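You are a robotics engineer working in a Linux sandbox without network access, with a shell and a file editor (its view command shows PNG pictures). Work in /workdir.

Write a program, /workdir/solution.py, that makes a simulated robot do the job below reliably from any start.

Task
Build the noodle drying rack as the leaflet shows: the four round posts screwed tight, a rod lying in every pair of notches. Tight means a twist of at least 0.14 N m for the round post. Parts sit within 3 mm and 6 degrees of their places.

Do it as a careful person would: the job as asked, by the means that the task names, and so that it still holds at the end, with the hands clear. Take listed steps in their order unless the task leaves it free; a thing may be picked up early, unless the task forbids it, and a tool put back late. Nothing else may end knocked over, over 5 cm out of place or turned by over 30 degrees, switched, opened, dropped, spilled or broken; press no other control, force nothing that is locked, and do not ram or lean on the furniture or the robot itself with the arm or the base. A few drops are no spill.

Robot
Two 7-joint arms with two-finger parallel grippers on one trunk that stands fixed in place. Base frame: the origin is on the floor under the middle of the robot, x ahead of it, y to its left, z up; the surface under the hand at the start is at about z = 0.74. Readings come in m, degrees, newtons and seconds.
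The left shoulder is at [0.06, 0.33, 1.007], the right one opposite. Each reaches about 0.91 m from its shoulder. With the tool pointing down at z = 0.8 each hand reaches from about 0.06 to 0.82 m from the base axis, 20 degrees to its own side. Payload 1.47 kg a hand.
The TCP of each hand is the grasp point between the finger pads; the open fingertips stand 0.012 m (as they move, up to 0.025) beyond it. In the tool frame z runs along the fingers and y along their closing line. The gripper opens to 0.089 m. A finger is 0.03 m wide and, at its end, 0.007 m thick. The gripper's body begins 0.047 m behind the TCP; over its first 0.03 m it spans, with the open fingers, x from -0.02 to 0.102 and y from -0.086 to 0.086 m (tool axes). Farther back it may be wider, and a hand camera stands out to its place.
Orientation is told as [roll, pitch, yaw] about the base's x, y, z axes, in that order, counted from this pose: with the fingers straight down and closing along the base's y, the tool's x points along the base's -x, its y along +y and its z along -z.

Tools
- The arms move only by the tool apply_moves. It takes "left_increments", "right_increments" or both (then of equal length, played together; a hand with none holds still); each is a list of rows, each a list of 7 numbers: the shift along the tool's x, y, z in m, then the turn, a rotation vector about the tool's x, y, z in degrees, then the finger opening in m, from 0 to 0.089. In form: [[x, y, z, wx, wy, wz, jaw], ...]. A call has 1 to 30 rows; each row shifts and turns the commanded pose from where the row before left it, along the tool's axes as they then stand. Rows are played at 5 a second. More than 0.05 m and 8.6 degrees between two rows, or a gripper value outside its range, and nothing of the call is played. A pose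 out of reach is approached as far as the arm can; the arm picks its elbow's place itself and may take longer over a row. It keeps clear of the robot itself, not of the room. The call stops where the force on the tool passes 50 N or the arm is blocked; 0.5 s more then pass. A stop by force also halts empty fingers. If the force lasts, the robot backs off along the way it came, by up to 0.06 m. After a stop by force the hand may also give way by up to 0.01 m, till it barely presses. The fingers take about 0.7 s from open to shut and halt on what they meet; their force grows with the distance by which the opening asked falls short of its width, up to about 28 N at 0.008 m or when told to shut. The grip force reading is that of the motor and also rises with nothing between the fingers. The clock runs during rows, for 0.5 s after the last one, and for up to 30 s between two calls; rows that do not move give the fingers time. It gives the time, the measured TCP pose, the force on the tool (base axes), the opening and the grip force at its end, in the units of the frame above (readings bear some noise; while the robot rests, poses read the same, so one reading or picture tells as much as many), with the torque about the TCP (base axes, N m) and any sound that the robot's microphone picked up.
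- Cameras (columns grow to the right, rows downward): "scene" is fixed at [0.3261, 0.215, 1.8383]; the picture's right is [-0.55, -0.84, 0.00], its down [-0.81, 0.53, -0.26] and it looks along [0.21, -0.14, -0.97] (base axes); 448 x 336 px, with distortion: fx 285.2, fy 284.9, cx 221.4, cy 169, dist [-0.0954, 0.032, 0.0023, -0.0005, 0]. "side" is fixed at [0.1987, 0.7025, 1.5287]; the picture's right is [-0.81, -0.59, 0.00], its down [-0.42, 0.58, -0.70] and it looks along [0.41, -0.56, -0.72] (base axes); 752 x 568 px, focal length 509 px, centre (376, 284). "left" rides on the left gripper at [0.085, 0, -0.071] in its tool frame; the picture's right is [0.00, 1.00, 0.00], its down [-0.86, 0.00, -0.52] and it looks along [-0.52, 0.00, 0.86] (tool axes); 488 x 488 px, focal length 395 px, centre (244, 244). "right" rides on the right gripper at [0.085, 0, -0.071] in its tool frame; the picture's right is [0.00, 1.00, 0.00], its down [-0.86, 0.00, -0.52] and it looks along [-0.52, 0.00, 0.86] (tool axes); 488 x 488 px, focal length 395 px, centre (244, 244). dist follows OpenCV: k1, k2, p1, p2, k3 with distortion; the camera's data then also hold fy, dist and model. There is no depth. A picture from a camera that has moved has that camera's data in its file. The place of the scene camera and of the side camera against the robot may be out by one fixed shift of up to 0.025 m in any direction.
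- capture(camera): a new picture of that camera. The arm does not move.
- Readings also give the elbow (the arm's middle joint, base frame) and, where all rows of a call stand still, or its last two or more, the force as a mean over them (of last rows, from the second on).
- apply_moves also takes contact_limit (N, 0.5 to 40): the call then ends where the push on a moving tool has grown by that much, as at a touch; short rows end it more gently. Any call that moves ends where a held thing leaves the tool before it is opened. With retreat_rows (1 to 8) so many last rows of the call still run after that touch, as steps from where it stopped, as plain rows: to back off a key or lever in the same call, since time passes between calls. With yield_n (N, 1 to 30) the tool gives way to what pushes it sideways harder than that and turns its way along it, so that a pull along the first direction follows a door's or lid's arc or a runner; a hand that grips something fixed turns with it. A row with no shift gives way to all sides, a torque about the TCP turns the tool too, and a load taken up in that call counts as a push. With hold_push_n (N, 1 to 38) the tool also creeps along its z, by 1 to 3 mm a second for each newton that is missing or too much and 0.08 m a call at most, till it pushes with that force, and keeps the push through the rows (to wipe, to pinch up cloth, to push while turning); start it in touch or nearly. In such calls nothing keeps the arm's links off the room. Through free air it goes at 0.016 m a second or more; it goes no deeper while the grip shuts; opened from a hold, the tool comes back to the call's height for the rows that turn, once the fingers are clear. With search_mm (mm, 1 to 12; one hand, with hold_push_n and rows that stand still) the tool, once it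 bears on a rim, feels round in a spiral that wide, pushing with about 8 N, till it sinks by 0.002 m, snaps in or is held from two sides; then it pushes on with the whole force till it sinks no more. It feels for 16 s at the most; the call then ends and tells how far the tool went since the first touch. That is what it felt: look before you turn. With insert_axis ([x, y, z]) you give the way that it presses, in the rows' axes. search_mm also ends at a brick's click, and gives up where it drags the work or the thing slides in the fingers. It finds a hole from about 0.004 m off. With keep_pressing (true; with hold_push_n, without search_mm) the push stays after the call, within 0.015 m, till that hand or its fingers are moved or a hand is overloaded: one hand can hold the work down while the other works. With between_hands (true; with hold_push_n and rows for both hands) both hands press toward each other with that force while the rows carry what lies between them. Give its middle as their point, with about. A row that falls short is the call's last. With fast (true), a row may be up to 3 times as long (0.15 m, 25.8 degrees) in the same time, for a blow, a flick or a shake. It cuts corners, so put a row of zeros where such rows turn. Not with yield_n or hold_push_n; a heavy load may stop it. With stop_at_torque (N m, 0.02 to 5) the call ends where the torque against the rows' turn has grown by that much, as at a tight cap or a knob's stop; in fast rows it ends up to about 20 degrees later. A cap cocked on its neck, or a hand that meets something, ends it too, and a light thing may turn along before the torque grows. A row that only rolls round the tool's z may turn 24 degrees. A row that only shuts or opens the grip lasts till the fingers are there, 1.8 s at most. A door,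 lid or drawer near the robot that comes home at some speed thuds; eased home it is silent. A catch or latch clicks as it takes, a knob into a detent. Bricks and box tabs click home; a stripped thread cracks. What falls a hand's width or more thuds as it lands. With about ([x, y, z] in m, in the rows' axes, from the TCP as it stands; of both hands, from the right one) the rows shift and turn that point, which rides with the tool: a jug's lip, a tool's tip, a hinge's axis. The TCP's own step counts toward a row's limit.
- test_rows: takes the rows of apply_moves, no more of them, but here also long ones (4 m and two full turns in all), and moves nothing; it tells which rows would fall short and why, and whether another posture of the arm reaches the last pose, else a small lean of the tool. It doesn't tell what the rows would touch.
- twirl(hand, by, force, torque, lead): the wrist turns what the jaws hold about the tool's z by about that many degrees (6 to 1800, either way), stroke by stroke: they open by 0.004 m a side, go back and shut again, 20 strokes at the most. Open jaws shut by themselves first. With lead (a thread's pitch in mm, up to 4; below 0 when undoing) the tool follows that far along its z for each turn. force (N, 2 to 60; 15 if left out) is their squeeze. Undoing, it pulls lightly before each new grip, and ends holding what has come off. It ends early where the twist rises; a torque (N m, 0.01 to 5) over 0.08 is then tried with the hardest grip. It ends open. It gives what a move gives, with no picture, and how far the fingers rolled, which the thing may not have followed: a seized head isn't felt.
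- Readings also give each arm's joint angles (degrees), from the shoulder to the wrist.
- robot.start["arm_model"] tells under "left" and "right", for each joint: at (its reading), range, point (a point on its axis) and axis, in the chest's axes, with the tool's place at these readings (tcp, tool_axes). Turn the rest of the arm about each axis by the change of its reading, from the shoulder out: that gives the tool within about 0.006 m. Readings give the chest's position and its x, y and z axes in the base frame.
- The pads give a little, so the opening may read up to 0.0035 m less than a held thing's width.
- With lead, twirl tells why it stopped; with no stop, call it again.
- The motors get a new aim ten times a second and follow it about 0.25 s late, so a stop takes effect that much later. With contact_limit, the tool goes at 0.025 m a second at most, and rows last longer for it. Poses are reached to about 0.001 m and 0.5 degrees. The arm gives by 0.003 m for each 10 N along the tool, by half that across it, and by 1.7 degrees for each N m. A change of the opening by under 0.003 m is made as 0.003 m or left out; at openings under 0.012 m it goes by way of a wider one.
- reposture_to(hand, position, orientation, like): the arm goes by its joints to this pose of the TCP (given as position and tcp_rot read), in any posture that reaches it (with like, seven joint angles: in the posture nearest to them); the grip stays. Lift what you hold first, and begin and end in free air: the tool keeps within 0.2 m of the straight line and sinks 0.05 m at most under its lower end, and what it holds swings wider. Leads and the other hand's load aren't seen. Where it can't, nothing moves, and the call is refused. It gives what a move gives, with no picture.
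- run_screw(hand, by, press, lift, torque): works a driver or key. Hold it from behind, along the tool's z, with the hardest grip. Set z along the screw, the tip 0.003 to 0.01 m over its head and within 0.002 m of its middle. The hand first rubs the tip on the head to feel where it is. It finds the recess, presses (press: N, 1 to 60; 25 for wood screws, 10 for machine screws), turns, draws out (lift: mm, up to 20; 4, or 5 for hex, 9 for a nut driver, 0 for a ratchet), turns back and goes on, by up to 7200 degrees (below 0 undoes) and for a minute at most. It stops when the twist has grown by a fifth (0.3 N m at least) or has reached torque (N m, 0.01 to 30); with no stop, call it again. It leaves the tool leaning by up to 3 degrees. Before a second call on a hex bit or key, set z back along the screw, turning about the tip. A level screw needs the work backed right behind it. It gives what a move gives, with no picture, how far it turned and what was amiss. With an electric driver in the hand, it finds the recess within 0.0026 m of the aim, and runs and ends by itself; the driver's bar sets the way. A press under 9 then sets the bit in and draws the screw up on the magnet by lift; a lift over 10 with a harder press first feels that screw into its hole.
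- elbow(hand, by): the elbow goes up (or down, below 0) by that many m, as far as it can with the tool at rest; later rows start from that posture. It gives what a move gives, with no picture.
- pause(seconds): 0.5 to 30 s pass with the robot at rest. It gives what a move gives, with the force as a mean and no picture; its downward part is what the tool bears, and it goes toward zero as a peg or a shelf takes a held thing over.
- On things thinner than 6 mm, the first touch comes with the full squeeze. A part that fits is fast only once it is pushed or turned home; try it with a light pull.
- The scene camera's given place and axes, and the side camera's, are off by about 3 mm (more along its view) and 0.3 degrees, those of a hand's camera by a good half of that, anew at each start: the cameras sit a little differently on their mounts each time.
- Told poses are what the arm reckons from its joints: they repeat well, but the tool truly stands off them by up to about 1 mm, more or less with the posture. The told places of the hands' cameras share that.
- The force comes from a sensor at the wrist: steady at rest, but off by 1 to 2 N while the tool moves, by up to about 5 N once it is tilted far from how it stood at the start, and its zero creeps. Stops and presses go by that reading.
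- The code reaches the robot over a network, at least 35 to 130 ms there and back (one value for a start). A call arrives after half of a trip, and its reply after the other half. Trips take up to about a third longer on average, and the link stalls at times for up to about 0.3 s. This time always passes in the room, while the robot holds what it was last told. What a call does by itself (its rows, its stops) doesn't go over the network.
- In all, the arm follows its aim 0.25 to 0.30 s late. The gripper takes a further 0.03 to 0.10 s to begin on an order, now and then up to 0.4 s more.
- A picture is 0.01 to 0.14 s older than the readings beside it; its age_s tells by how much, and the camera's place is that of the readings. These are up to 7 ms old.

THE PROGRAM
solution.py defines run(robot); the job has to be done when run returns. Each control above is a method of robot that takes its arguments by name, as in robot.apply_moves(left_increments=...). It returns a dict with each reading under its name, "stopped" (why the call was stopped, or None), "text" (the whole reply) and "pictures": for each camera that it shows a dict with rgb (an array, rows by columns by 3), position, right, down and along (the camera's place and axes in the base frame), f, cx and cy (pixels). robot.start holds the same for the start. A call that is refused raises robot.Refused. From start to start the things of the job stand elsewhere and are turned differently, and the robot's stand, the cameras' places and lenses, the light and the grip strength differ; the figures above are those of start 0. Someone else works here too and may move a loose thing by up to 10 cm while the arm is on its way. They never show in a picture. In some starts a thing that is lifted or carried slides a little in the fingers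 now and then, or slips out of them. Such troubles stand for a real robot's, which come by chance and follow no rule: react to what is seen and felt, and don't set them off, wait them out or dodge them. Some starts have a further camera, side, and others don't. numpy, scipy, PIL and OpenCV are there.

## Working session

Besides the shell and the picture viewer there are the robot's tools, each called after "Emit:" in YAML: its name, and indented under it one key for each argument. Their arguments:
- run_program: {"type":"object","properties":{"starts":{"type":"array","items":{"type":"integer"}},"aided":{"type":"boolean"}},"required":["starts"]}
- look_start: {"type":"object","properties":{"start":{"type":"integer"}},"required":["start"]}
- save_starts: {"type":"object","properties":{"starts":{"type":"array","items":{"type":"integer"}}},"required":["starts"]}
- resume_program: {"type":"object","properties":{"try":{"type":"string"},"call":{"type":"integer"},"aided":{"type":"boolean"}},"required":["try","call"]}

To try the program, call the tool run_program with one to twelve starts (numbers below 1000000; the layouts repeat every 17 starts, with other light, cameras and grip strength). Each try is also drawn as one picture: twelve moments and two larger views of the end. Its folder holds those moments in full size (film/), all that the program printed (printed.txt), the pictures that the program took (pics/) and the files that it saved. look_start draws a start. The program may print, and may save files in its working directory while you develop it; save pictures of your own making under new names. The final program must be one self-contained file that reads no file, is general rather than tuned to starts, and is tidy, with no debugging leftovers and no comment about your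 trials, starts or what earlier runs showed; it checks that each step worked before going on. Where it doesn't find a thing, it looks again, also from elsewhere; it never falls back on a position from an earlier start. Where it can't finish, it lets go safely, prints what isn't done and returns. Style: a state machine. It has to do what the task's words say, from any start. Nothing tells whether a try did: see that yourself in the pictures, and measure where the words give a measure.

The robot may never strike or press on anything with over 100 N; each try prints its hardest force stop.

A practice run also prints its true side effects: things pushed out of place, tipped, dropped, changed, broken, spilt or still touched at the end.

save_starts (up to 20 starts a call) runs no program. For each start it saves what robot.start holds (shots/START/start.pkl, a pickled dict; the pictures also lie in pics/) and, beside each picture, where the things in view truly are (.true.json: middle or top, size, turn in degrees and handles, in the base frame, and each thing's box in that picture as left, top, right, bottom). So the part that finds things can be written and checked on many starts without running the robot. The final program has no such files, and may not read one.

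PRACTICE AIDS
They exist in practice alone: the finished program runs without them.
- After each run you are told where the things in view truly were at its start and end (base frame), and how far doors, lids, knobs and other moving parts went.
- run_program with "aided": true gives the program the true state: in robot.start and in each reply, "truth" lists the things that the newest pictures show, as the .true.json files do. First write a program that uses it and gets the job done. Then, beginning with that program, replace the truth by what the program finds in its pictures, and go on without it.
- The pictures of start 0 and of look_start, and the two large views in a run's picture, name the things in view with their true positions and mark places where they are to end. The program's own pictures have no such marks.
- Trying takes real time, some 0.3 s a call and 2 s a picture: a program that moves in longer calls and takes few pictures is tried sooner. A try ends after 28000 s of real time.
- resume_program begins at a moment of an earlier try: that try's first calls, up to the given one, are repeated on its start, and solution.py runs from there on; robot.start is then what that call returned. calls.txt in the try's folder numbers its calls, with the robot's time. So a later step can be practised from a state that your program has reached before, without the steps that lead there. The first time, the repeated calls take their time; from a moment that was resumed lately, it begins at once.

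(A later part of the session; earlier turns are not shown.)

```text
  File "solution.py", line 1110, in find_base
    for guess in Survey(views).candidates(BASE, RESTS[BASE][0], TABLE, 6):
                 ~~~~~~~~~~~~~~~~~~~~~~~~^^^^^^^^^^^^^^^^^^^^^^^^^^^^^^^^
  File "solution.py", line 622, in candidates
    inside = spread_out(shape.balls[shape.balls[:, 3] > 0.005, :3], 9) @ rest.rotation.T
             ~~~~~~~~~~^^^^^^^^^^^^^^^^^^^^^^^^^^^^^^^^^^^^^^^^^^^^^^^
  File "solution.py", line 546, in spread_out
    return items[np.linspace(0, len(items) - 1, count).astype(int)]
           ~~~~~^^^^^^^^^^^^^^^^^^^^^^^^^^^^^^^^^^^^^^^^^^^^^^^^^^^
IndexError: index 0 is out of bounds for axis 0 with size 0

876 stopped while trying to look over the table and find the parts: index 0 is out of bounds for axis 0 with size 0
886 not done: step 2, square post at [-0.125, -0.085, 0.0] on the base is missing
not done: step 2, square post at [-0.125, 0.085, 0.0] on the base is missing
not done: step 2, square post at [0.125, -0.085, 0.0] on the base is missing
not done: step 2, square post at [0.125, 0.085, 0.0] on the base is missing
not done: step 3, rail at [-0.125, 0.0, 0.095] on the base is missing
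not done: step 3, rail at [0.125, 0.0, 0.095] on the base is missing
not done: step 4, rod at [0.0, -0.051, 0.117] on the base is missing
not done: step 4, rod at [0.0, -0.017, 0.117] on the base is missing
not done: step 4, rod at [0.0, 0.017, 0.117] on the base is missing
not done: step 4, rod at [0.0, 0.051, 0.117] on the base is missing
not done: step 5, round post at [-0.125, -0.085, 0.111] on the base is missing
not done: step 5, round post at [-0.125, 0.085, 0.111] on the base is missing
not done: step 5, round post at [0.125, -0.085, 0.111] on the base is missing
not done: step 5, round post at [0.125, 0.085, 0.111] on the base is missing
not done: step 6, rail at [-0.125, 0.0, 0.206] on the base is missing
not done: step 6, rail at [0.125, 0.0, 0.206] on the base is missing
not done: step 7, rod at [0.0, -0.051, 0.228] on the base is missing
not done: step 7, rod at [0.0, -0.017, 0.228] on the base is missing
not done: step 7, rod at [0.0, 0.017, 0.228] on the base is missing
not done: step 7, rod at [0.0, 0.051, 0.228] on the base is missing
sim 886s real 505s cpu 30s calls 622 surveys 20 halts 20 shifts 0 twists []

start 138: the program ran to its end; ended at 853 s after 622 calls; force stops 0; side effects: none; picture: runs/030_start138/film.png
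truly, at the start (base frame, m): noodle rack base middle [0.672, -0.064, 0.753], turned -165.0 degrees; square post middle [0.793, -0.29, 0.817], turned -90.0 degrees; square post middle [0.793, -0.35, 0.817], turned -90.0 degrees; square post middle [0.793, -0.41, 0.817], turned -90.0 degrees; square post middle [0.793, -0.47, 0.817], turned -90.0 degrees; notched rail middle [0.601, -0.271, 0.76], turned 83.0 degrees; notched rail middle [0.598, -0.35, 0.76], turned -90.0 degrees; notched rail middle [0.598, -0.41, 0.76], turned -90.0 degrees; notched rail middle [0.583, -0.497, 0.76], turned 69.0 degrees; drying rod middle [0.672, 0.372, 0.762], turned 1.0 degrees; drying rod middle [0.672, 0.34, 0.762], turned 1.0 degrees; drying rod middle [0.673, 0.308, 0.762], turned 1.0 degrees; drying rod middle [0.673, 0.276, 0.762], turned 1.0 degrees; drying rod middle [0.674, 0.244, 0.762], turned 1.0 degrees; drying rod middle [0.674, 0.212, 0.762], turned 1.0 degrees; drying rod middle [0.674, 0.18, 0.762], turned 1.0 degrees
truly, at the end (base frame, m): noodle rack base middle [0.672, -0.064, 0.753], turned -165.0 degrees; square post middle [0.793, -0.29, 0.817], turned -90.0 degrees; square post middle [0.793, -0.35, 0.817], turned -90.0 degrees; square post middle [0.793, -0.41, 0.817], turned -90.0 degrees; square post middle [0.793, -0.47, 0.817], turned -90.0 degrees; notched rail middle [0.601, -0.271, 0.76], turned 83.0 degrees; notched rail middle [0.598, -0.35, 0.76], turned -90.0 degrees; notched rail middle [0.598, -0.41, 0.76], turned -90.0 degrees; notched rail middle [0.583, -0.497, 0.76], turned 69.0 degrees; drying rod middle [0.672, 0.372, 0.762], turned 1.0 degrees; drying rod middle [0.672, 0.34, 0.762], turned 1.0 degrees; drying rod middle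 [0.673, 0.308, 0.762], turned 1.0 degrees; drying rod middle [0.673, 0.276, 0.762], turned 1.0 degrees; drying rod middle [0.674, 0.244, 0.762], turned 1.0 degrees; drying rod middle [0.674, 0.212, 0.762], turned 1.0 degrees; drying rod middle [0.674, 0.18, 0.762], turned 1.0 degrees
ze 0
Traceback (most recent call last):
  File "solution.py", line 2312, in g
    r = f(self, *a)
  File "solution.py", line 1832, in survey
    if not scene.find_base(views()):
           ~~~~~~~~~~~~~~~^^^^^^^^^
  File "solution.py", line 1110, in find_base
    for guess in Survey(views).candidates(BASE, RESTS[BASE][0], TABLE, 6):
                 ~~~~~~~~~~~~~~~~~~~~~~~~^^^^^^^^^^^^^^^^^^^^^^^^^^^^^^^^
  File "solution.py", line 622, in candidates
    inside = spread_out(shape.balls[shape.balls[:, 3] > 0.005, :3], 9) @ rest.rotation.T
             ~~~~~~~~~~^^^^^^^^^^^^^^^^^^^^^^^^^^^^^^^^^^^^^^^^^^^^^^^
  File "solution.py", line 546, in spread_out
    return items[np.linspace(0, len(items) - 1, count).astype(int)]
           ~~~~~^^^^^^^^^^^^^^^^^^^^^^^^^^^^^^^^^^^^^^^^^^^^^^^^^^^
IndexError: index 0 is out of bounds for axis 0 with size 0

844 stopped while trying to look over the table and find the parts: index 0 is out of bounds for axis 0 with size 0
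853 not done: step 2, square post at [-0.125, -0.085, 0.0] on the base is missing
not done: step 2, square post at [-0.125, 0.085, 0.0] on the base is missing
not done: step 2, square post at [0.125, -0.085, 0.0] on the base is missing
not done: step 2, square post at [0.125, 0.085, 0.0] on the base is missing
not done: step 3, rail at [-0.125, 0.0, 0.095] on the base is missing
not done: step 3, rail at [0.125, 0.0, 0.095] on the base is missing
not done: step 4, rod at [0.0, -0.051, 0.117] on the base is missing
not done: step 4, rod at [0.0, -0.017, 0.117] on the base is missing
not done: step 4, rod at [0.0, 0.017, 0.117] on the base is missing
not done: step 4, rod at [0.0, 0.051, 0.117] on the base is missing
not done: step 5, round post at [-0.125, -0.085, 0.111] on the base is missing
not done: step 5, round post at [-0.125, 0.085, 0.111] on the base is missing
not done: step 5, round post at [0.125, -0.085, 0.111] on the base is missing
not done: step 5, round post at [0.125, 0.085, 0.111] on the base is missing
not done: step 6, rail at [-0.125, 0.0, 0.206] on the base is missing
not done: step 6, rail at [0.125, 0.0, 0.206] on the base is missing
not done: step 7, rod at [0.0, -0.051, 0.228] on the base is missing
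not done: step 7, rod at [0.0, -0.017, 0.228] on the base is missing
not done: step 7, rod at [0.0, 0.017, 0.228] on the base is missing
not done: step 7, rod at [0.0, 0.051, 0.228] on the base is missing
sim 853s real 527s cpu 30s calls 622 surveys 20 halts 20 shifts 0 twists []

start 139: the program ran to its end; ended at 839 s after 619 calls; force stops 0; side effects: none; picture: runs/030_start139/film.png
truly, at the start (base frame, m): noodle rack base middle [0.578, -0.02, 0.753], turned -91.0 degrees; square post middle [0.693, -0.24, 0.817], turned -90.0 degrees; square post middle [0.693, -0.3, 0.817], turned -90.0 degrees; square post middle [0.693, -0.36, 0.817], turned -90.0 degrees; square post middle [0.693, -0.42, 0.817], turned -90.0 degrees; notched rail middle [0.514, -0.211, 0.76], turned -93.0 degrees; notched rail middle [0.479, -0.307, 0.76], turned 85.0 degrees; notched rail middle [0.498, -0.36, 0.76], turned -90.0 degrees; notched rail middle [0.498, -0.42, 0.76], turned -90.0 degrees; drying rod middle [0.558, 0.423, 0.762], turned -1.0 degrees; drying rod middle [0.557, 0.391, 0.762], turned -1.0 degrees; drying rod middle [0.557, 0.359, 0.762], turned -1.0 degrees; drying rod middle [0.556, 0.327, 0.762], turned -1.0 degrees; drying rod middle [0.556, 0.295, 0.762], turned -1.0 degrees; drying rod middle [0.555, 0.263, 0.762], turned -1.0 degrees; drying rod middle [0.555, 0.231, 0.762], turned -1.0 degrees
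truly, at the end (base frame, m): noodle rack base middle [0.578, -0.02, 0.753], turned -91.0 degrees; square post middle [0.693, -0.24, 0.817], turned -90.0 degrees; square post middle [0.693, -0.3, 0.817], turned -90.0 degrees; square post middle [0.693, -0.36, 0.817], turned -90.0 degrees; square post middle [0.693, -0.42, 0.817], turned -90.0 degrees; notched rail middle [0.514, -0.211, 0.76], turned -93.0 degrees; notched rail middle [0.479, -0.307, 0.76], turned 85.0 degrees; notched rail middle [0.498, -0.36, 0.76], turned -90.0 degrees; notched rail middle [0.498, -0.42, 0.76], turned -90.0 degrees; drying rod middle [0.558, 0.423, 0.762], turned -1.0 degrees; drying rod middle [0.557, 0.391, 0.762], turned -1.0 degrees; drying rod middle [0.557, 0.359, 0.762], turned -1.0 degrees; drying rod middle [0.556, 0.327, 0.762], turned -1.0 degrees; drying rod middle [0.556, 0.295, 0.762], turned -1.0 degrees; drying rod middle [0.555, 0.263, 0.762], turned -1.0 degrees; drying rod middle [0.555, 0.231, 0.762], turned -1.0 degrees
ze 0
Traceback (most recent call last):
  File "solution.py", line 2312, in g
    r = f(self, *a)
  File "solution.py", line 1832, in survey
    if not scene.find_base(views()):
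           ~~~~~~~~~~~~~~~^^^^^^^^^
  File "solution.py", line 1110, in find_base
    for guess in Survey(views).candidates(BASE, RESTS[BASE][0], TABLE, 6):
                 ~~~~~~~~~~~~~~~~~~~~~~~~^^^^^^^^^^^^^^^^^^^^^^^^^^^^^^^^
  File "solution.py", line 622, in candidates
    inside = spread_out(shape.balls[shape.balls[:, 3] > 0.005, :3], 9) @ rest.rotation.T
             ~~~~~~~~~~^^^^^^^^^^^^^^^^^^^^^^^^^^^^^^^^^^^^^^^^^^^^^^^
  File "solution.py", line 546, in spread_out
    return items[np.linspace(0, len(items) - 1, count).astype(int)]
           ~~~~~^^^^^^^^^^^^^^^^^^^^^^^^^^^^^^^^^^^^^^^^^^^^^^^^^^^
IndexError: index 0 is out of bounds for axis 0 with size 0

829 stopped while trying to look over the table and find the parts: index 0 is out of bounds for axis 0 with size 0
838 not done: step 2, square post at [-0.125, -0.085, 0.0] on the base is missing
not done: step 2, square post at [-0.125, 0.085, 0.0] on the base is missing
not done: step 2, square post at [0.125, -0.085, 0.0] on the base is missing
not done: step 2, square post at [0.125, 0.085, 0.0] on the base is missing
not done: step 3, rail at [-0.125, 0.0, 0.095] on the base is missing
not done: step 3, rail at [0.125, 0.0, 0.095] on the base is missing
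not done: step 4, rod at [0.0, -0.051, 0.117] on the base is missing
not done: step 4, rod at [0.0, -0.017, 0.117] on the base is missing
not done: step 4, rod at [0.0, 0.017, 0.117] on the base is missing
not done: step 4, rod at [0.0, 0.051, 0.117] on the base is missing
not done: step 5, round post at [-0.125, -0.085, 0.111] on the base is missing
not done: step 5, round post at [-0.125, 0.085, 0.111] on the base is missing
not done: step 5, round post at [0.125, -0.085, 0.111] on the base is missing
not done: step 5, round post at [0.125, 0.085, 0.111] on the base is missing
not done: step 6, rail at [-0.125, 0.0, 0.206] on the base is missing
not done: step 6, rail at [0.125, 0.0, 0.206] on the base is missing
not done: step 7, rod at [0.0, -0.051, 0.228] on the base is missing
not done: step 7, rod at [0.0, -0.017, 0.228] on the base is missing
not done: step 7, rod at [0.0, 0.017, 0.228] on the base is missing
not done: step 7, rod at [0.0, 0.051, 0.228] on the base is missing
sim 838s real 501s cpu 30s calls 619 surveys 20 halts 20 shifts 0 twists []

start 140: the program ran to its end; ended at 836 s after 620 calls; force stops 0; side effects: none; picture: runs/030_start140/film.png
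truly, at the start (base frame, m): noodle rack base middle [0.517, 0.093, 0.753], turned 11.0 degrees; square post middle [0.643, -0.14, 0.817], turned -90.0 degrees; square post middle [0.643, -0.2, 0.817], turned -90.0 degrees; square post middle [0.643, -0.26, 0.817], turned -90.0 degrees; square post middle [0.643, -0.32, 0.817], turned -90.0 degrees; notched rail middle [0.448, -0.14, 0.76], turned -90.0 degrees; notched rail middle [0.448, -0.2, 0.76], turned -90.0 degrees; notched rail middle [0.448, -0.26, 0.76], turned -90.0 degrees; notched rail middle [0.42, -0.337, 0.76], turned -78.0 degrees; drying rod middle [0.516, 0.524, 0.762], turned -2.0 degrees; drying rod middle [0.515, 0.492, 0.762], turned -2.0 degrees; drying rod middle [0.514, 0.46, 0.762], turned -2.0 degrees; drying rod middle [0.513, 0.428, 0.762], turned -2.0 degrees; drying rod middle [0.511, 0.396, 0.762], turned -2.0 degrees; drying rod middle [0.51, 0.364, 0.762], turned -2.0 degrees; drying rod middle [0.509, 0.332, 0.762], turned -2.0 degrees
truly, at the end (base frame, m): noodle rack base middle [0.517, 0.093, 0.753], turned 11.0 degrees; square post middle [0.643, -0.14, 0.817], turned -90.0 degrees; square post middle [0.643, -0.2, 0.817], turned -90.0 degrees; square post middle [0.643, -0.26, 0.817], turned -90.0 degrees; square post middle [0.643, -0.32, 0.817], turned -90.0 degrees; notched rail middle [0.448, -0.14, 0.76], turned -90.0 degrees; notched rail middle [0.448, -0.2, 0.76], turned -90.0 degrees; notched rail middle [0.448, -0.26, 0.76], turned -90.0 degrees; notched rail middle [0.42, -0.337, 0.76], turned -78.0 degrees; drying rod middle [0.516, 0.524, 0.762], turned -2.0 degrees; drying rod middle [0.515, 0.492, 0.762], turned -2.0 degrees; drying rod middle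 [0.514, 0.46, 0.762], turned -2.0 degrees; drying rod middle [0.513, 0.428, 0.762], turned -2.0 degrees; drying rod middle [0.511, 0.396, 0.762], turned -2.0 degrees; drying rod middle [0.51, 0.364, 0.762], turned -2.0 degrees; drying rod middle [0.509, 0.332, 0.762], turned -2.0 degrees
ze 0
Traceback (most recent call last):
  File "solution.py", line 2312, in g
    r = f(self, *a)
  File "solution.py", line 1832, in survey
    if not scene.find_base(views()):
           ~~~~~~~~~~~~~~~^^^^^^^^^
  File "solution.py", line 1110, in find_base
    for guess in Survey(views).candidates(BASE, RESTS[BASE][0], TABLE, 6):
                 ~~~~~~~~~~~~~~~~~~~~~~~~^^^^^^^^^^^^^^^^^^^^^^^^^^^^^^^^
  File "solution.py", line 622, in candidates
    inside = spread_out(shape.balls[shape.balls[:, 3] > 0.005, :3], 9) @ rest.rotation.T
             ~~~~~~~~~~^^^^^^^^^^^^^^^^^^^^^^^^^^^^^^^^^^^^^^^^^^^^^^^
  File "solution.py", line 546, in spread_out
    return items[np.linspace(0, len(items) - 1, count).astype(int)]
           ~~~~~^^^^^^^^^^^^^^^^^^^^^^^^^^^^^^^^^^^^^^^^^^^^^^^^^^^
IndexError: index 0 is out of bounds for axis 0 with size 0

826 stopped while trying to look over the table and find the parts: index 0 is out of bounds for axis 0 with size 0
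836 not done: step 2, square post at [-0.125, -0.085, 0.0] on the base is missing
not done: step 2, square post at [-0.125, 0.085, 0.0] on the base is missing
not done: step 2, square post at [0.125, -0.085, 0.0] on the base is missing
not done: step 2, square post at [0.125, 0.085, 0.0] on the base is missing
not done: step 3, rail at [-0.125, 0.0, 0.095] on the base is missing
not done: step 3, rail at [0.125, 0.0, 0.095] on the base is missing
not done: step 4, rod at [0.0, -0.051, 0.117] on the base is missing
not done: step 4, rod at [0.0, -0.017, 0.117] on the base is missing
not done: step 4, rod at [0.0, 0.017, 0.117] on the base is missing
not done: step 4, rod at [0.0, 0.051, 0.117] on the base is missing
not done: step 5, round post at [-0.125, -0.085, 0.111] on the base is missing
not done: step 5, round post at [-0.125, 0.085, 0.111] on the base is missing
not done: step 5, round post at [0.125, -0.085, 0.111] on the base is missing
not done: step 5, round post at [0.125, 0.085, 0.111] on the base is missing
not done: step 6, rail at [-0.125, 0.0, 0.206] on the base is missing
not done: step 6, rail at [0.125, 0.0, 0.206] on the base is missing
not done: step 7, rod at [0.0, -0.051, 0.228] on the base is missing
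not done: step 7, rod at [0.0, -0.017, 0.228] on the base is missing
not done: step 7, rod at [0.0, 0.017, 0.228] on the base is missing
not done: step 7, rod at [0.0, 0.051, 0.228] on the base is missing
sim 836s real 499s cpu 30s calls 620 surveys 20 halts 20 shifts 0 twists []

start 141: the program ran to its end; ended at 888 s after 622 calls; force stops 0; side effects: none; picture: runs/030_start141/film.png
truly, at the start (base frame, m): noodle rack base middle [0.547, -0.049, 0.753], turned -95.0 degrees; square post middle [0.693, -0.29, 0.817], turned -90.0 degrees; square post middle [0.693, -0.35, 0.817], turned -90.0 degrees; square post middle [0.693, -0.41, 0.817], turned -90.0 degrees; square post middle [0.693, -0.47, 0.817], turned -90.0 degrees; notched rail middle [0.528, -0.252, 0.76], turned -89.0 degrees; notched rail middle [0.475, -0.351, 0.76], turned 103.0 degrees; notched rail middle [0.498, -0.41, 0.76], turned -90.0 degrees; notched rail middle [0.569, -0.544, 0.751], turned 92.0 degrees; drying rod middle [0.592, 0.411, 0.749], turned -1.0 degrees; drying rod middle [0.555, 0.34, 0.762], turned 0.0 degrees; drying rod middle [0.555, 0.308, 0.762], turned 0.0 degrees; drying rod middle [0.555, 0.276, 0.762], turned 0.0 degrees; drying rod middle [0.555, 0.244, 0.762], turned 0.0 degrees; drying rod middle [0.555, 0.212, 0.762], turned 0.0 degrees; drying rod middle [0.555, 0.18, 0.762], turned 0.0 degrees
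truly, at the end (base frame, m): noodle rack base middle [0.547, -0.049, 0.753], turned -95.0 degrees; square post middle [0.693, -0.29, 0.817], turned -90.0 degrees; square post middle [0.693, -0.35, 0.817], turned -90.0 degrees; square post middle [0.693, -0.41, 0.817], turned -90.0 degrees; square post middle [0.693, -0.47, 0.817], turned -90.0 degrees; notched rail middle [0.528, -0.252, 0.76], turned -89.0 degrees; notched rail middle [0.475, -0.351, 0.76], turned 103.0 degrees; notched rail middle [0.498, -0.41, 0.76], turned -90.0 degrees; notched rail middle [0.569, -0.544, 0.751], turned 92.0 degrees; drying rod middle [0.592, 0.411, 0.749], turned -1.0 degrees; drying rod middle [0.555, 0.34, 0.762], turned 0.0 degrees; drying rod middle [0.555, 0.308, 0.762], turned 0.0 degrees; drying rod middle [0.555, 0.276, 0.762], turned 0.0 degrees; drying rod middle [0.555, 0.244, 0.762], turned 0.0 degrees; drying rod middle [0.555, 0.212, 0.762], turned 0.0 degrees; drying rod middle [0.555, 0.18, 0.762], turned 0.0 degrees
ze 0
Traceback (most recent call last):
  File "solution.py", line 2312, in g
    r = f(self, *a)
  File "solution.py", line 1832, in survey
    if not scene.find_base(views()):
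           ~~~~~~~~~~~~~~~^^^^^^^^^
  File "solution.py", line 1110, in find_base
    for guess in Survey(views).candidates(BASE, RESTS[BASE][0], TABLE, 6):
                 ~~~~~~~~~~~~~~~~~~~~~~~~^^^^^^^^^^^^^^^^^^^^^^^^^^^^^^^^
  File "solution.py", line 622, in candidates
    inside = spread_out(shape.balls[shape.balls[:, 3] > 0.005, :3], 9) @ rest.rotation.T
             ~~~~~~~~~~^^^^^^^^^^^^^^^^^^^^^^^^^^^^^^^^^^^^^^^^^^^^^^^
  File "solution.py", line 546, in spread_out
    return items[np.linspace(0, len(items) - 1, count).astype(int)]
           ~~~~~^^^^^^^^^^^^^^^^^^^^^^^^^^^^^^^^^^^^^^^^^^^^^^^^^^^
IndexError: index 0 is out of bounds for axis 0 with size 0

877 stopped while trying to look over the table and find the parts: index 0 is out of bounds for axis 0 with size 0
888 not done: step 2, square post at [-0.125, -0.085, 0.0] on the base is missing
not done: step 2, square post at [-0.125, 0.085, 0.0] on the base is missing
not done: step 2, square post at [0.125, -0.085, 0.0] on the base is missing
not done: step 2, square post at [0.125, 0.085, 0.0] on the base is missing
not done: step 3, rail at [-0.125, 0.0, 0.095] on the base is missing
not done: step 3, rail at [0.125, 0.0, 0.095] on the base is missing
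not done: step 4, rod at [0.0, -0.051, 0.117] on the base is missing
not done: step 4, rod at [0.0, -0.017, 0.117] on the base is missing
not done: step 4, rod at [0.0, 0.017, 0.117] on the base is missing
not done: step 4, rod at [0.0, 0.051, 0.117] on the base is missing
not done: step 5, round post at [-0.125, -0.085, 0.111] on the base is missing
not done: step 5, round post at [-0.125, 0.085, 0.111] on the base is missing
not done: step 5, round post at [0.125, -0.085, 0.111] on the base is missing
not done: step 5, round post at [0.125, 0.085, 0.111] on the base is missing
not done: step 6, rail at [-0.125, 0.0, 0.206] on the base is missing
not done: step 6, rail at [0.125, 0.0, 0.206] on the base is missing
not done: step 7, rod at [0.0, -0.051, 0.228] on the base is missing
not done: step 7, rod at [0.0, -0.017, 0.228] on the base is missing
not done: step 7, rod at [0.0, 0.017, 0.228] on the base is missing
not done: step 7, rod at [0.0, 0.051, 0.228] on the base is missing
sim 888s real 512s cpu 30s calls 622 surveys 20 halts 20 shifts 0 twists []

start 142: the program ran to its end; ended at 879 s after 621 calls; force stops 0; side effects: none; picture: runs/030_start142/film.png
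truly, at the start (base frame, m): noodle rack base middle [0.594, 0.092, 0.753], turned -85.0 degrees; square post middle [0.693, -0.14, 0.817], turned -90.0 degrees; square post middle [0.693, -0.2, 0.817], turned -90.0 degrees; square post middle [0.693, -0.26, 0.817], turned -90.0 degrees; square post middle [0.693, -0.32, 0.817], turned -90.0 degrees; notched rail middle [0.49, -0.116, 0.76], turned -78.0 degrees; notched rail middle [0.498, -0.2, 0.76], turned -90.0 degrees; notched rail middle [0.486, -0.242, 0.76], turned 91.0 degrees; notched rail middle [0.498, -0.32, 0.76], turned -90.0 degrees; drying rod middle [0.576, 0.523, 0.762], turned 1.0 degrees; drying rod middle [0.576, 0.491, 0.762], turned 1.0 degrees; drying rod middle [0.577, 0.459, 0.762], turned 1.0 degrees; drying rod middle [0.577, 0.427, 0.762], turned 1.0 degrees; drying rod middle [0.578, 0.395, 0.762], turned 1.0 degrees; drying rod middle [0.578, 0.363, 0.762], turned 1.0 degrees; drying rod middle [0.579, 0.331, 0.762], turned 1.0 degrees
truly, at the end (base frame, m): noodle rack base middle [0.594, 0.092, 0.753], turned -85.0 degrees; square post middle [0.693, -0.14, 0.817], turned -90.0 degrees; square post middle [0.693, -0.2, 0.817], turned -90.0 degrees; square post middle [0.693, -0.26, 0.817], turned -90.0 degrees; square post middle [0.693, -0.32, 0.817], turned -90.0 degrees; notched rail middle [0.49, -0.116, 0.76], turned -78.0 degrees; notched rail middle [0.498, -0.2, 0.76], turned -90.0 degrees; notched rail middle [0.486, -0.242, 0.76], turned 91.0 degrees; notched rail middle [0.498, -0.32, 0.76], turned -90.0 degrees; drying rod middle [0.576, 0.523, 0.762], turned 1.0 degrees; drying rod middle [0.576, 0.491, 0.762], turned 1.0 degrees; drying rod middle [0.577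, 0.459, 0.762], turned 1.0 degrees; drying rod middle [0.577, 0.427, 0.762], turned 1.0 degrees; drying rod middle [0.578, 0.395, 0.762], turned 1.0 degrees; drying rod middle [0.578, 0.363, 0.762], turned 1.0 degrees; drying rod middle [0.579, 0.331, 0.762], turned 1.0 degrees
ze 0
Traceback (most recent call last):
  File "solution.py", line 2312, in g
    r = f(self, *a)
  File "solution.py", line 1832, in survey
    if not scene.find_base(views()):
           ~~~~~~~~~~~~~~~^^^^^^^^^
  File "solution.py", line 1110, in find_base
    for guess in Survey(views).candidates(BASE, RESTS[BASE][0], TABLE, 6):
                 ~~~~~~~~~~~~~~~~~~~~~~~~^^^^^^^^^^^^^^^^^^^^^^^^^^^^^^^^
  File "solution.py", line 622, in candidates
    inside = spread_out(shape.balls[shape.balls[:, 3] > 0.005, :3], 9) @ rest.rotation.T
             ~~~~~~~~~~^^^^^^^^^^^^^^^^^^^^^^^^^^^^^^^^^^^^^^^^^^^^^^^
  File "solution.py", line 546, in spread_out
    return items[np.linspace(0, len(items) - 1, count).astype(int)]
           ~~~~~^^^^^^^^^^^^^^^^^^^^^^^^^^^^^^^^^^^^^^^^^^^^^^^^^^^
IndexError: index 0 is out of bounds for axis 0 with size 0

869 stopped while trying to look over the table and find the parts: index 0 is out of bounds for axis 0 with size 0
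879 not done: step 2, square post at [-0.125, -0.085, 0.0] on the base is missing
not done: step 2, square post at [-0.125, 0.085, 0.0] on the base is missing
not done: step 2, square post at [0.125, -0.085, 0.0] on the base is missing
not done: step 2, square post at [0.125, 0.085, 0.0] on the base is missing
not done: step 3, rail at [-0.125, 0.0, 0.095] on the base is missing
not done: step 3, rail at [0.125, 0.0, 0.095] on the base is missing
not done: step 4, rod at [0.0, -0.051, 0.117] on the base is missing
not done: step 4, rod at [0.0, -0.017, 0.117] on the base is missing
not done: step 4, rod at [0.0, 0.017, 0.117] on the base is missing
not done: step 4, rod at [0.0, 0.051, 0.117] on the base is missing
not done: step 5, round post at [-0.125, -0.085, 0.111] on the base is missing
not done: step 5, round post at [-0.125, 0.085, 0.111] on the base is missing
not done: step 5, round post at [0.125, -0.085, 0.111] on the base is missing
not done: step 5, round post at [0.125, 0.085, 0.111] on the base is missing
not done: step 6, rail at [-0.125, 0.0, 0.206] on the base is missing
not done: step 6, rail at [0.125, 0.0, 0.206] on the base is missing
not done: step 7, rod at [0.0, -0.051, 0.228] on the base is missing
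not done: step 7, rod at [0.0, -0.017, 0.228] on the base is missing
not done: step 7, rod at [0.0, 0.017, 0.228] on the base is missing
not done: step 7, rod at [0.0, 0.051, 0.228] on the base is missing
sim 879s real 506s cpu 30s calls 621 surveys 20 halts 20 shifts 0 twists []

start 143: the program ran to its end; ended at 858 s after 619 calls; force stops 0; side effects: none; picture: runs/030_start143/film.png
truly, at the start (base frame, m): noodle rack base middle [0.659, 0.108, 0.753], turned -91.0 degrees; square post middle [0.743, -0.14, 0.817], turned -90.0 degrees; square post middle [0.743, -0.2, 0.817], turned -90.0 degrees; square post middle [0.743, -0.26, 0.817], turned -90.0 degrees; square post middle [0.743, -0.32, 0.817], turned -90.0 degrees; notched rail middle [0.548, -0.14, 0.76], turned -90.0 degrees; notched rail middle [0.548, -0.2, 0.76], turned -90.0 degrees; notched rail middle [0.505, -0.26, 0.76], turned -91.0 degrees; notched rail middle [0.525, -0.345, 0.76], turned -89.0 degrees; drying rod middle [0.605, 0.522, 0.762], turned 0.0 degrees; drying rod middle [0.605, 0.49, 0.762], turned 0.0 degrees; drying rod middle [0.605, 0.458, 0.762], turned 0.0 degrees; drying rod middle [0.605, 0.426, 0.762], turned 0.0 degrees; drying rod middle [0.605, 0.394, 0.762], turned 0.0 degrees; drying rod middle [0.605, 0.362, 0.762], turned 0.0 degrees; drying rod middle [0.605, 0.33, 0.762], turned 0.0 degrees
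truly, at the end (base frame, m): noodle rack base middle [0.659, 0.108, 0.753], turned -91.0 degrees; square post middle [0.743, -0.14, 0.817], turned -90.0 degrees; square post middle [0.743, -0.2, 0.817], turned -90.0 degrees; square post middle [0.743, -0.26, 0.817], turned -90.0 degrees; square post middle [0.743, -0.32, 0.817], turned -90.0 degrees; notched rail middle [0.548, -0.14, 0.76], turned -90.0 degrees; notched rail middle [0.548, -0.2, 0.76], turned -90.0 degrees; notched rail middle [0.505, -0.26, 0.76], turned -91.0 degrees; notched rail middle [0.525, -0.345, 0.76], turned -89.0 degrees; drying rod middle [0.605, 0.522, 0.762], turned 0.0 degrees; drying rod middle [0.605, 0.49, 0.762], turned 0.0 degrees; drying rod middle [0.605, 0.458, 0.762], turned 0.0 degrees; drying rod middle [0.605, 0.426, 0.762], turned 0.0 degrees; drying rod middle [0.605, 0.394, 0.762], turned 0.0 degrees; drying rod middle [0.605, 0.362, 0.762], turned 0.0 degrees; drying rod middle [0.605, 0.33, 0.762], turned 0.0 degrees
ze 0
Traceback (most recent call last):
  File "solution.py", line 2312, in g
    r = f(self, *a)
  File "solution.py", line 1832, in survey
    if not scene.find_base(views()):
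           ~~~~~~~~~~~~~~~^^^^^^^^^
  File "solution.py", line 1110, in find_base
    for guess in Survey(views).candidates(BASE, RESTS[BASE][0], TABLE, 6):
                 ~~~~~~~~~~~~~~~~~~~~~~~~^^^^^^^^^^^^^^^^^^^^^^^^^^^^^^^^
  File "solution.py", line 622, in candidates
    inside = spread_out(shape.balls[shape.balls[:, 3] > 0.005, :3], 9) @ rest.rotation.T
             ~~~~~~~~~~^^^^^^^^^^^^^^^^^^^^^^^^^^^^^^^^^^^^^^^^^^^^^^^
  File "solution.py", line 546, in spread_out
    return items[np.linspace(0, len(items) - 1, count).astype(int)]
           ~~~~~^^^^^^^^^^^^^^^^^^^^^^^^^^^^^^^^^^^^^^^^^^^^^^^^^^^
IndexError: index 0 is out of bounds for axis 0 with size 0

847 stopped while trying to look over the table and find the parts: index 0 is out of bounds for axis 0 with size 0
858 not done: step 2, square post at [-0.125, -0.085, 0.0] on the base is missing
not done: step 2, square post at [-0.125, 0.085, 0.0] on the base is missing
not done: step 2, square post at [0.125, -0.085, 0.0] on the base is missing
not done: step 2, square post at [0.125, 0.085, 0.0] on the base is missing
not done: step 3, rail at [-0.125, 0.0, 0.095] on the base is missing
not done: step 3, rail at [0.125, 0.0, 0.095] on the base is missing
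not done: step 4, rod at [0.0, -0.051, 0.117] on the base is missing
not done: step 4, rod at [0.0, -0.017, 0.117] on the base is missing
not done: step 4, rod at [0.0, 0.017, 0.117] on the base is missing
not done: step 4, rod at [0.0, 0.051, 0.117] on the base is missing
not done: step 5, round post at [-0.125, -0.085, 0.111] on the base is missing
not done: step 5, round post at [-0.125, 0.085, 0.111] on the base is missing
not done: step 5, round post at [0.125, -0.085, 0.111] on the base is missing
not done: step 5, round post at [0.125, 0.085, 0.111] on the base is missing
not done: step 6, rail at [-0.125, 0.0, 0.206] on the base is missing
not done: step 6, rail at [0.125, 0.0, 0.206] on the base is missing
not done: step 7, rod at [0.0, -0.051, 0.228] on the base is missing
not done: step 7, rod at [0.0, -0.017, 0.228] on the base is missing
not done: step 7, rod at [0.0, 0.017, 0.228] on the base is missing
not done: step 7, rod at [0.0, 0.051, 0.228] on the base is missing
sim 858s real 503s cpu 29s calls 619 surveys 20 halts 20 shifts 0 twists []

start 144: the program ran to its end; ended at 898 s after 620 calls; force stops 0; side effects: none; picture: runs/030_start144/film.png
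truly, at the start (base frame, m): noodle rack base middle [0.66, 0.092, 0.753], turned -80.0 degrees; square post middle [0.743, -0.14, 0.817], turned -90.0 degrees; square post middle [0.743, -0.2, 0.817], turned -90.0 degrees; square post middle [0.743, -0.26, 0.817], turned -90.0 degrees; square post middle [0.743, -0.32, 0.817], turned -90.0 degrees; notched rail middle [0.548, -0.14, 0.76], turned -90.0 degrees; notched rail middle [0.548, -0.2, 0.76], turned -90.0 degrees; notched rail middle [0.548, -0.26, 0.76], turned -90.0 degrees; notched rail middle [0.548, -0.32, 0.76], turned -90.0 degrees; drying rod middle [0.592, 0.525, 0.762], turned 1.0 degrees; drying rod middle [0.592, 0.493, 0.762], turned 1.0 degrees; drying rod middle [0.593, 0.461, 0.762], turned 1.0 degrees; drying rod middle [0.593, 0.429, 0.762], turned 1.0 degrees; drying rod middle [0.593, 0.397, 0.762], turned 1.0 degrees; drying rod middle [0.594, 0.365, 0.762], turned 1.0 degrees; drying rod middle [0.594, 0.333, 0.762], turned 1.0 degrees
truly, at the end (base frame, m): noodle rack base middle [0.66, 0.092, 0.753], turned -80.0 degrees; square post middle [0.743, -0.14, 0.817], turned -90.0 degrees; square post middle [0.743, -0.2, 0.817], turned -90.0 degrees; square post middle [0.743, -0.26, 0.817], turned -90.0 degrees; square post middle [0.743, -0.32, 0.817], turned -90.0 degrees; notched rail middle [0.548, -0.14, 0.76], turned -90.0 degrees; notched rail middle [0.548, -0.2, 0.76], turned -90.0 degrees; notched rail middle [0.548, -0.26, 0.76], turned -90.0 degrees; notched rail middle [0.548, -0.32, 0.76], turned -90.0 degrees; drying rod middle [0.592, 0.525, 0.762], turned 1.0 degrees; drying rod middle [0.592, 0.493, 0.762], turned 1.0 degrees; drying rod middle [0.593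, 0.461, 0.762], turned 1.0 degrees; drying rod middle [0.593, 0.429, 0.762], turned 1.0 degrees; drying rod middle [0.593, 0.397, 0.762], turned 1.0 degrees; drying rod middle [0.594, 0.365, 0.762], turned 1.0 degrees; drying rod middle [0.594, 0.333, 0.762], turned 1.0 degrees
ze 0
Traceback (most recent call last):
  File "solution.py", line 2312, in g
    r = f(self, *a)
  File "solution.py", line 1832, in survey
    if not scene.find_base(views()):
           ~~~~~~~~~~~~~~~^^^^^^^^^
  File "solution.py", line 1110, in find_base
    for guess in Survey(views).candidates(BASE, RESTS[BASE][0], TABLE, 6):
                 ~~~~~~~~~~~~~~~~~~~~~~~~^^^^^^^^^^^^^^^^^^^^^^^^^^^^^^^^
  File "solution.py", line 622, in candidates
    inside = spread_out(shape.balls[shape.balls[:, 3] > 0.005, :3], 9) @ rest.rotation.T
             ~~~~~~~~~~^^^^^^^^^^^^^^^^^^^^^^^^^^^^^^^^^^^^^^^^^^^^^^^
  File "solution.py", line 546, in spread_out
    return items[np.linspace(0, len(items) - 1, count).astype(int)]
           ~~~~~^^^^^^^^^^^^^^^^^^^^^^^^^^^^^^^^^^^^^^^^^^^^^^^^^^^
IndexError: index 0 is out of bounds for axis 0 with size 0

888 stopped while trying to look over the table and find the parts: index 0 is out of bounds for axis 0 with size 0
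898 not done: step 2, square post at [-0.125, -0.085, 0.0] on the base is missing
not done: step 2, square post at [-0.125, 0.085, 0.0] on the base is missing
not done: step 2, square post at [0.125, -0.085, 0.0] on the base is missing
not done: step 2, square post at [0.125, 0.085, 0.0] on the base is missing
not done: step 3, rail at [-0.125, 0.0, 0.095] on the base is missing
not done: step 3, rail at [0.125, 0.0, 0.095] on the base is missing
not done: step 4, rod at [0.0, -0.051, 0.117] on the base is missing
not done: step 4, rod at [0.0, -0.017, 0.117] on the base is missing
not done: step 4, rod at [0.0, 0.017, 0.117] on the base is missing
not done: step 4, rod at [0.0, 0.051, 0.117] on the base is missing
not done: step 5, round post at [-0.125, -0.085, 0.111] on the base is missing
not done: step 5, round post at [-0.125, 0.085, 0.111] on the base is missing
not done: step 5, round post at [0.125, -0.085, 0.111] on the base is missing
not done: step 5, round post at [0.125, 0.085, 0.111] on the base is missing
not done: step 6, rail at [-0.125, 0.0, 0.206] on the base is missing
not done: step 6, rail at [0.125, 0.0, 0.206] on the base is missing
not done: step 7, rod at [0.0, -0.051, 0.228] on the base is missing
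not done: step 7, rod at [0.0, -0.017, 0.228] on the base is missing
not done: step 7, rod at [0.0, 0.017, 0.228] on the base is missing
not done: step 7, rod at [0.0, 0.051, 0.228] on the base is missing
sim 898s real 519s cpu 30s calls 620 surveys 20 halts 20 shifts 0 twists []

start 145: the program ran to its end; ended at 892 s after 622 calls; force stops 0; side effects: none; picture: runs/030_start145/film.png
truly, at the start (base frame, m): noodle rack base middle [0.658, -0.021, 0.753], turned -1.0 degrees; square post middle [0.793, -0.24, 0.817], turned -90.0 degrees; square post middle [0.793, -0.3, 0.817], turned -90.0 degrees; square post middle [0.793, -0.36, 0.817], turned -90.0 degrees; square post middle [0.793, -0.42, 0.817], turned -90.0 degrees; notched rail middle [0.598, -0.24, 0.76], turned -90.0 degrees; notched rail middle [0.598, -0.3, 0.76], turned -90.0 degrees; notched rail middle [0.575, -0.346, 0.76], turned -88.0 degrees; notched rail middle [0.565, -0.466, 0.76], turned -71.0 degrees; drying rod middle [0.655, 0.422, 0.762], turned 0.0 degrees; drying rod middle [0.655, 0.39, 0.762], turned 0.0 degrees; drying rod middle [0.655, 0.358, 0.762], turned 0.0 degrees; drying rod middle [0.655, 0.326, 0.762], turned 0.0 degrees; drying rod middle [0.655, 0.294, 0.762], turned 0.0 degrees; drying rod middle [0.655, 0.262, 0.762], turned 0.0 degrees; drying rod middle [0.655, 0.23, 0.762], turned 0.0 degrees
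truly, at the end (base frame, m): noodle rack base middle [0.658, -0.021, 0.753], turned -1.0 degrees; square post middle [0.793, -0.24, 0.817], turned -90.0 degrees; square post middle [0.793, -0.3, 0.817], turned -90.0 degrees; square post middle [0.793, -0.36, 0.817], turned -90.0 degrees; square post middle [0.793, -0.42, 0.817], turned -90.0 degrees; notched rail middle [0.598, -0.24, 0.76], turned -90.0 degrees; notched rail middle [0.598, -0.3, 0.76], turned -90.0 degrees; notched rail middle [0.575, -0.346, 0.76], turned -88.0 degrees; notched rail middle [0.565, -0.466, 0.76], turned -71.0 degrees; drying rod middle [0.655, 0.422, 0.762], turned 0.0 degrees; drying rod middle [0.655, 0.39, 0.762], turned 0.0 degrees; drying rod middle [0.655, 0.358, 0.762], turned 0.0 degrees; drying rod middle [0.655, 0.326, 0.762], turned 0.0 degrees; drying rod middle [0.655, 0.294, 0.762], turned 0.0 degrees; drying rod middle [0.655, 0.262, 0.762], turned 0.0 degrees; drying rod middle [0.655, 0.23, 0.762], turned 0.0 degrees
ze 0
Traceback (most recent call last):
  File "solution.py", line 2312, in g
    r = f(self, *a)
  File "solution.py", line 1832, in survey
    if not scene.find_base(views()):
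           ~~~~~~~~~~~~~~~^^^^^^^^^
  File "solution.py", line 1110, in find_base
    for guess in Survey(views).candidates(BASE, RESTS[BASE][0], TABLE, 6):
                 ~~~~~~~~~~~~~~~~~~~~~~~~^^^^^^^^^^^^^^^^^^^^^^^^^^^^^^^^
  File "solution.py", line 622, in candidates
    inside = spread_out(shape.balls[shape.balls[:, 3] > 0.005, :3], 9) @ rest.rotation.T
             ~~~~~~~~~~^^^^^^^^^^^^^^^^^^^^^^^^^^^^^^^^^^^^^^^^^^^^^^^
  File "solution.py", line 546, in spread_out
    return items[np.linspace(0, len(items) - 1, count).astype(int)]
           ~~~~~^^^^^^^^^^^^^^^^^^^^^^^^^^^^^^^^^^^^^^^^^^^^^^^^^^^
IndexError: index 0 is out of bounds for axis 0 with size 0

882 stopped while trying to look over the table and find the parts: index 0 is out of bounds for axis 0 with size 0
892 not done: step 2, square post at [-0.125, -0.085, 0.0] on the base is missing
not done: step 2, square post at [-0.125, 0.085, 0.0] on the base is missing
not done: step 2, square post at [0.125, -0.085, 0.0] on the base is missing
not done: step 2, square post at [0.125, 0.085, 0.0] on the base is missing
not done: step 3, rail at [-0.125, 0.0, 0.095] on the base is missing
not done: step 3, rail at [0.125, 0.0, 0.095] on the base is missing
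not done: step 4, rod at [0.0, -0.051, 0.117] on the base is missing
not done: step 4, rod at [0.0, -0.017, 0.117] on the base is missing
not done: step 4, rod at [0.0, 0.017, 0.117] on the base is missing
not done: step 4, rod at [0.0, 0.051, 0.117] on the base is missing
not done: step 5, round post at [-0.125, -0.085, 0.111] on the base is missing
not done: step 5, round post at [-0.125, 0.085, 0.111] on the base is missing
not done: step 5, round post at [0.125, -0.085, 0.111] on the base is missing
not done: step 5, round post at [0.125, 0.085, 0.111] on the base is missing
not done: step 6, rail at [-0.125, 0.0, 0.206] on the base is missing
not done: step 6, rail at [0.125, 0.0, 0.206] on the base is missing
not done: step 7, rod at [0.0, -0.051, 0.228] on the base is missing
not done: step 7, rod at [0.0, -0.017, 0.228] on the base is missing
not done: step 7, rod at [0.0, 0.017, 0.228] on the base is missing
not done: step 7, rod at [0.0, 0.051, 0.228] on the base is missing
sim 892s real 526s cpu 30s calls 622 surveys 20 halts 20 shifts 0 twists []

start 146: the program ran to its end; ended at 904 s after 622 calls; force stops 0; side effects: none; picture: runs/030_start146/film.png
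truly, at the start (base frame, m): noodle rack base middle [0.693, 0.041, 0.753], turned -92.0 degrees; square post middle [0.793, -0.19, 0.817], turned -90.0 degrees; square post middle [0.793, -0.25, 0.817], turned -90.0 degrees; square post middle [0.793, -0.31, 0.817], turned -90.0 degrees; square post middle [0.793, -0.37, 0.817], turned -90.0 degrees; notched rail middle [0.598, -0.19, 0.76], turned -90.0 degrees; notched rail middle [0.598, -0.25, 0.76], turned -90.0 degrees; notched rail middle [0.598, -0.31, 0.76], turned -90.0 degrees; notched rail middle [0.584, -0.373, 0.76], turned 95.0 degrees; drying rod middle [0.655, 0.472, 0.762], turned 0.0 degrees; drying rod middle [0.655, 0.44, 0.762], turned 0.0 degrees; drying rod middle [0.655, 0.408, 0.762], turned 0.0 degrees; drying rod middle [0.655, 0.376, 0.762], turned 0.0 degrees; drying rod middle [0.655, 0.344, 0.762], turned 0.0 degrees; drying rod middle [0.655, 0.312, 0.762], turned 0.0 degrees; drying rod middle [0.655, 0.28, 0.762], turned 0.0 degrees
truly, at the end (base frame, m): noodle rack base middle [0.693, 0.041, 0.753], turned -92.0 degrees; square post middle [0.793, -0.19, 0.817], turned -90.0 degrees; square post middle [0.793, -0.25, 0.817], turned -90.0 degrees; square post middle [0.793, -0.31, 0.817], turned -90.0 degrees; square post middle [0.793, -0.37, 0.817], turned -90.0 degrees; notched rail middle [0.598, -0.19, 0.76], turned -90.0 degrees; notched rail middle [0.598, -0.25, 0.76], turned -90.0 degrees; notched rail middle [0.598, -0.31, 0.76], turned -90.0 degrees; notched rail middle [0.584, -0.373, 0.76], turned 95.0 degrees; drying rod middle [0.655, 0.472, 0.762], turned 0.0 degrees; drying rod middle [0.655, 0.44, 0.762], turned 0.0 degrees; drying rod middle [0.655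, 0.408, 0.762], turned 0.0 degrees; drying rod middle [0.655, 0.376, 0.762], turned 0.0 degrees; drying rod middle [0.655, 0.344, 0.762], turned 0.0 degrees; drying rod middle [0.655, 0.312, 0.762], turned 0.0 degrees; drying rod middle [0.655, 0.28, 0.762], turned 0.0 degrees
ze 0
Traceback (most recent call last):
  File "solution.py", line 2312, in g
    r = f(self, *a)
  File "solution.py", line 1832, in survey
    if not scene.find_base(views()):
           ~~~~~~~~~~~~~~~^^^^^^^^^
  File "solution.py", line 1110, in find_base
    for guess in Survey(views).candidates(BASE, RESTS[BASE][0], TABLE, 6):
                 ~~~~~~~~~~~~~~~~~~~~~~~~^^^^^^^^^^^^^^^^^^^^^^^^^^^^^^^^
  File "solution.py", line 622, in candidates
    inside = spread_out(shape.balls[shape.balls[:, 3] > 0.005, :3], 9) @ rest.rotation.T
             ~~~~~~~~~~^^^^^^^^^^^^^^^^^^^^^^^^^^^^^^^^^^^^^^^^^^^^^^^
  File "solution.py", line 546, in spread_out
    return items[np.linspace(0, len(items) - 1, count).astype(int)]
           ~~~~~^^^^^^^^^^^^^^^^^^^^^^^^^^^^^^^^^^^^^^^^^^^^^^^^^^^
IndexError: index 0 is out of bounds for axis 0 with size 0

893 stopped while trying to look over the table and find the parts: index 0 is out of bounds for axis 0 with size 0
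904 not done: step 2, square post at [-0.125, -0.085, 0.0] on the base is missing
not done: step 2, square post at [-0.125, 0.085, 0.0] on the base is missing
not done: step 2, square post at [0.125, -0.085, 0.0] on the base is missing
not done: step 2, square post at [0.125, 0.085, 0.0] on the base is missing
not done: step 3, rail at [-0.125, 0.0, 0.095] on the base is missing
not done: step 3, rail at [0.125, 0.0, 0.095] on the base is missing
not done: step 4, rod at [0.0, -0.051, 0.117] on the base is missing
not done: step 4, rod at [0.0, -0.017, 0.117] on the base is missing
not done: step 4, rod at [0.0, 0.017, 0.117] on the base is missing
not done: step 4, rod at [0.0, 0.051, 0.117] on the base is missing
not done: step 5, round post at [-0.125, -0.085, 0.111] on the base is missing
not done: step 5, round post at [-0.125, 0.085, 0.111] on the base is missing
not done: step 5, round post at [0.125, -0.085, 0.111] on the base is missing
not done: step 5, round post at [0.125, 0.085, 0.111] on the base is missing
not done: step 6, rail at [-0.125, 0.0, 0.206] on the base is missing
not done: step 6, rail at [0.125, 0.0, 0.206] on the base is missing
not done: step 7, rod at [0.0, -0.051, 0.228] on the base is missing
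not done: step 7, rod at [0.0, -0.017, 0.228] on the base is missing
not done: step 7, rod at [0.0, 0.017, 0.228] on the base is missing
not done: step 7, rod at [0.0, 0.051, 0.228] on the base is missing
sim 904s real 530s cpu 30s calls 622 surveys 20 halts 20 shifts 0 twists []
```

```bash
cd /workdir; diff dev/src_027/b_parts.py src/b_parts.py; diff dev/src_027/e_scene.py src/e_scene.py | head -40; grep -n "balls" src/c_vision.py src/c2_search.py; grep -n "base.balls\|BASE.balls\|others(self.base)\|obstacles(scene.base)" src/*.py
```

```text
104a105,107
>     corners = BASE_HALF * [(1, 1), (-1, 1), (-1, -1), (1, -1)]
>     rim = np.linspace(corners, np.roll(corners, 1, 0), 32, endpoint=False).reshape(-1, 2)
>     shape.balls = np.array([[x, y, 0.0, 0.001] for x, y in rim])
107,108d109
<     for x, y in itertools.product((-0.1, 0.0, 0.1), (-0.06, 0.0, 0.06)):
<         shape.chain(0.013, -0.013, -0.013, x, y)
125c125
<         return np.vstack([self.holders] + [part.balls() for part in self.others(self.base, *but)])
---
>         return np.vstack([self.holders] + [part.balls() for part in self.others(*but)])
301,306c301,304
<         for slot in self.slots:         # a part may have dropped right into its place
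<             supported = all(support.part for support in slot.supports)
<             if not slot.part and supported and self.missing(slot.shape) > 0 and not self.occupants(slot):
<                 part = Part(slot.shape, self.target(slot))
<                 if self.locate(part, views, 0.0015, 0.7, GOOD_FIT + 0.05) and np.isfinite(self.misplacement(slot, part)):
<                     slot.fill(part)
---
>         for slot in filter(self.may_have_caught, self.slots):
>             part = Part(slot.shape, self.target(slot))
>             if self.locate(part, views, 0.0015, 0.7, GOOD_FIT + 0.05) and np.isfinite(self.misplacement(slot, part)):
>                 slot.fill(part)
314a313,318
>         for slot, angle in itertools.product(self.slots, range(0, 360, 30)):        # a post may be stuck askew
>             if slot.shape in STANDING and self.may_have_caught(slot):
>                 mouth = shifted(self.target(slot), 0.7 * slot.entry * Z)
>                 part = Part(slot.shape, turned(mouth, mouth[:3, 3], toward(angle), 15.0))
>                 if self.locate(part, views, 0.003, 3.0, SURE_FIT) and length((part.pose - mouth)[:3, 3]) < 0.01:
>                     self.loose.append(part)
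315a320,324
> 
>     def may_have_caught(self, slot):
>         """Whether a missing part could have dropped into the slot."""
>         supported = all(support.part for support in slot.supports)
>         return not slot.part and supported and self.missing(slot.shape) > 0 and not self.occupants(slot)
src/c_vision.py:86:            balls = part.balls()
src/c_vision.py:87:            depths = carried(inverse(self.pose), balls[:, :3])[:, 2]
src/c_vision.py:88:            for pixel, radius, depth in zip(self.project(balls[:, :3]), balls[:, 3], depths):
src/c2_search.py:22:    span = np.ptp(shape.balls[:, 2])
src/c2_search.py:107:        inside = spread_out(shape.balls[shape.balls[:, 3] > 0.005, :3], 9) @ rest.rotation.T
src/c2_search.py:127:    return max(groups, key=lambda group: sum(view.covers(view.project(part.balls()[:, :3])).mean() for view in group))
src/c2_search.py:134:        balls = part.balls()[part.shape.balls[:, 3] > 0.005]
src/c2_search.py:135:        points = balls[:, :3] + balls[:, 3:] * unit(view.pose[:3, 3] - balls[:, :3])
src/c2_search.py:144:    return np.min(part.balls() @ (0, 0, 1, -1))
src/c2_search.py:149:    first, second = a.balls(), b.balls()
src/e_scene.py:273:        survey, matches = Survey(views, self.others(self.base)), []
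src/f_plan.py:409:    obstacles = scene.obstacles(scene.base)
```

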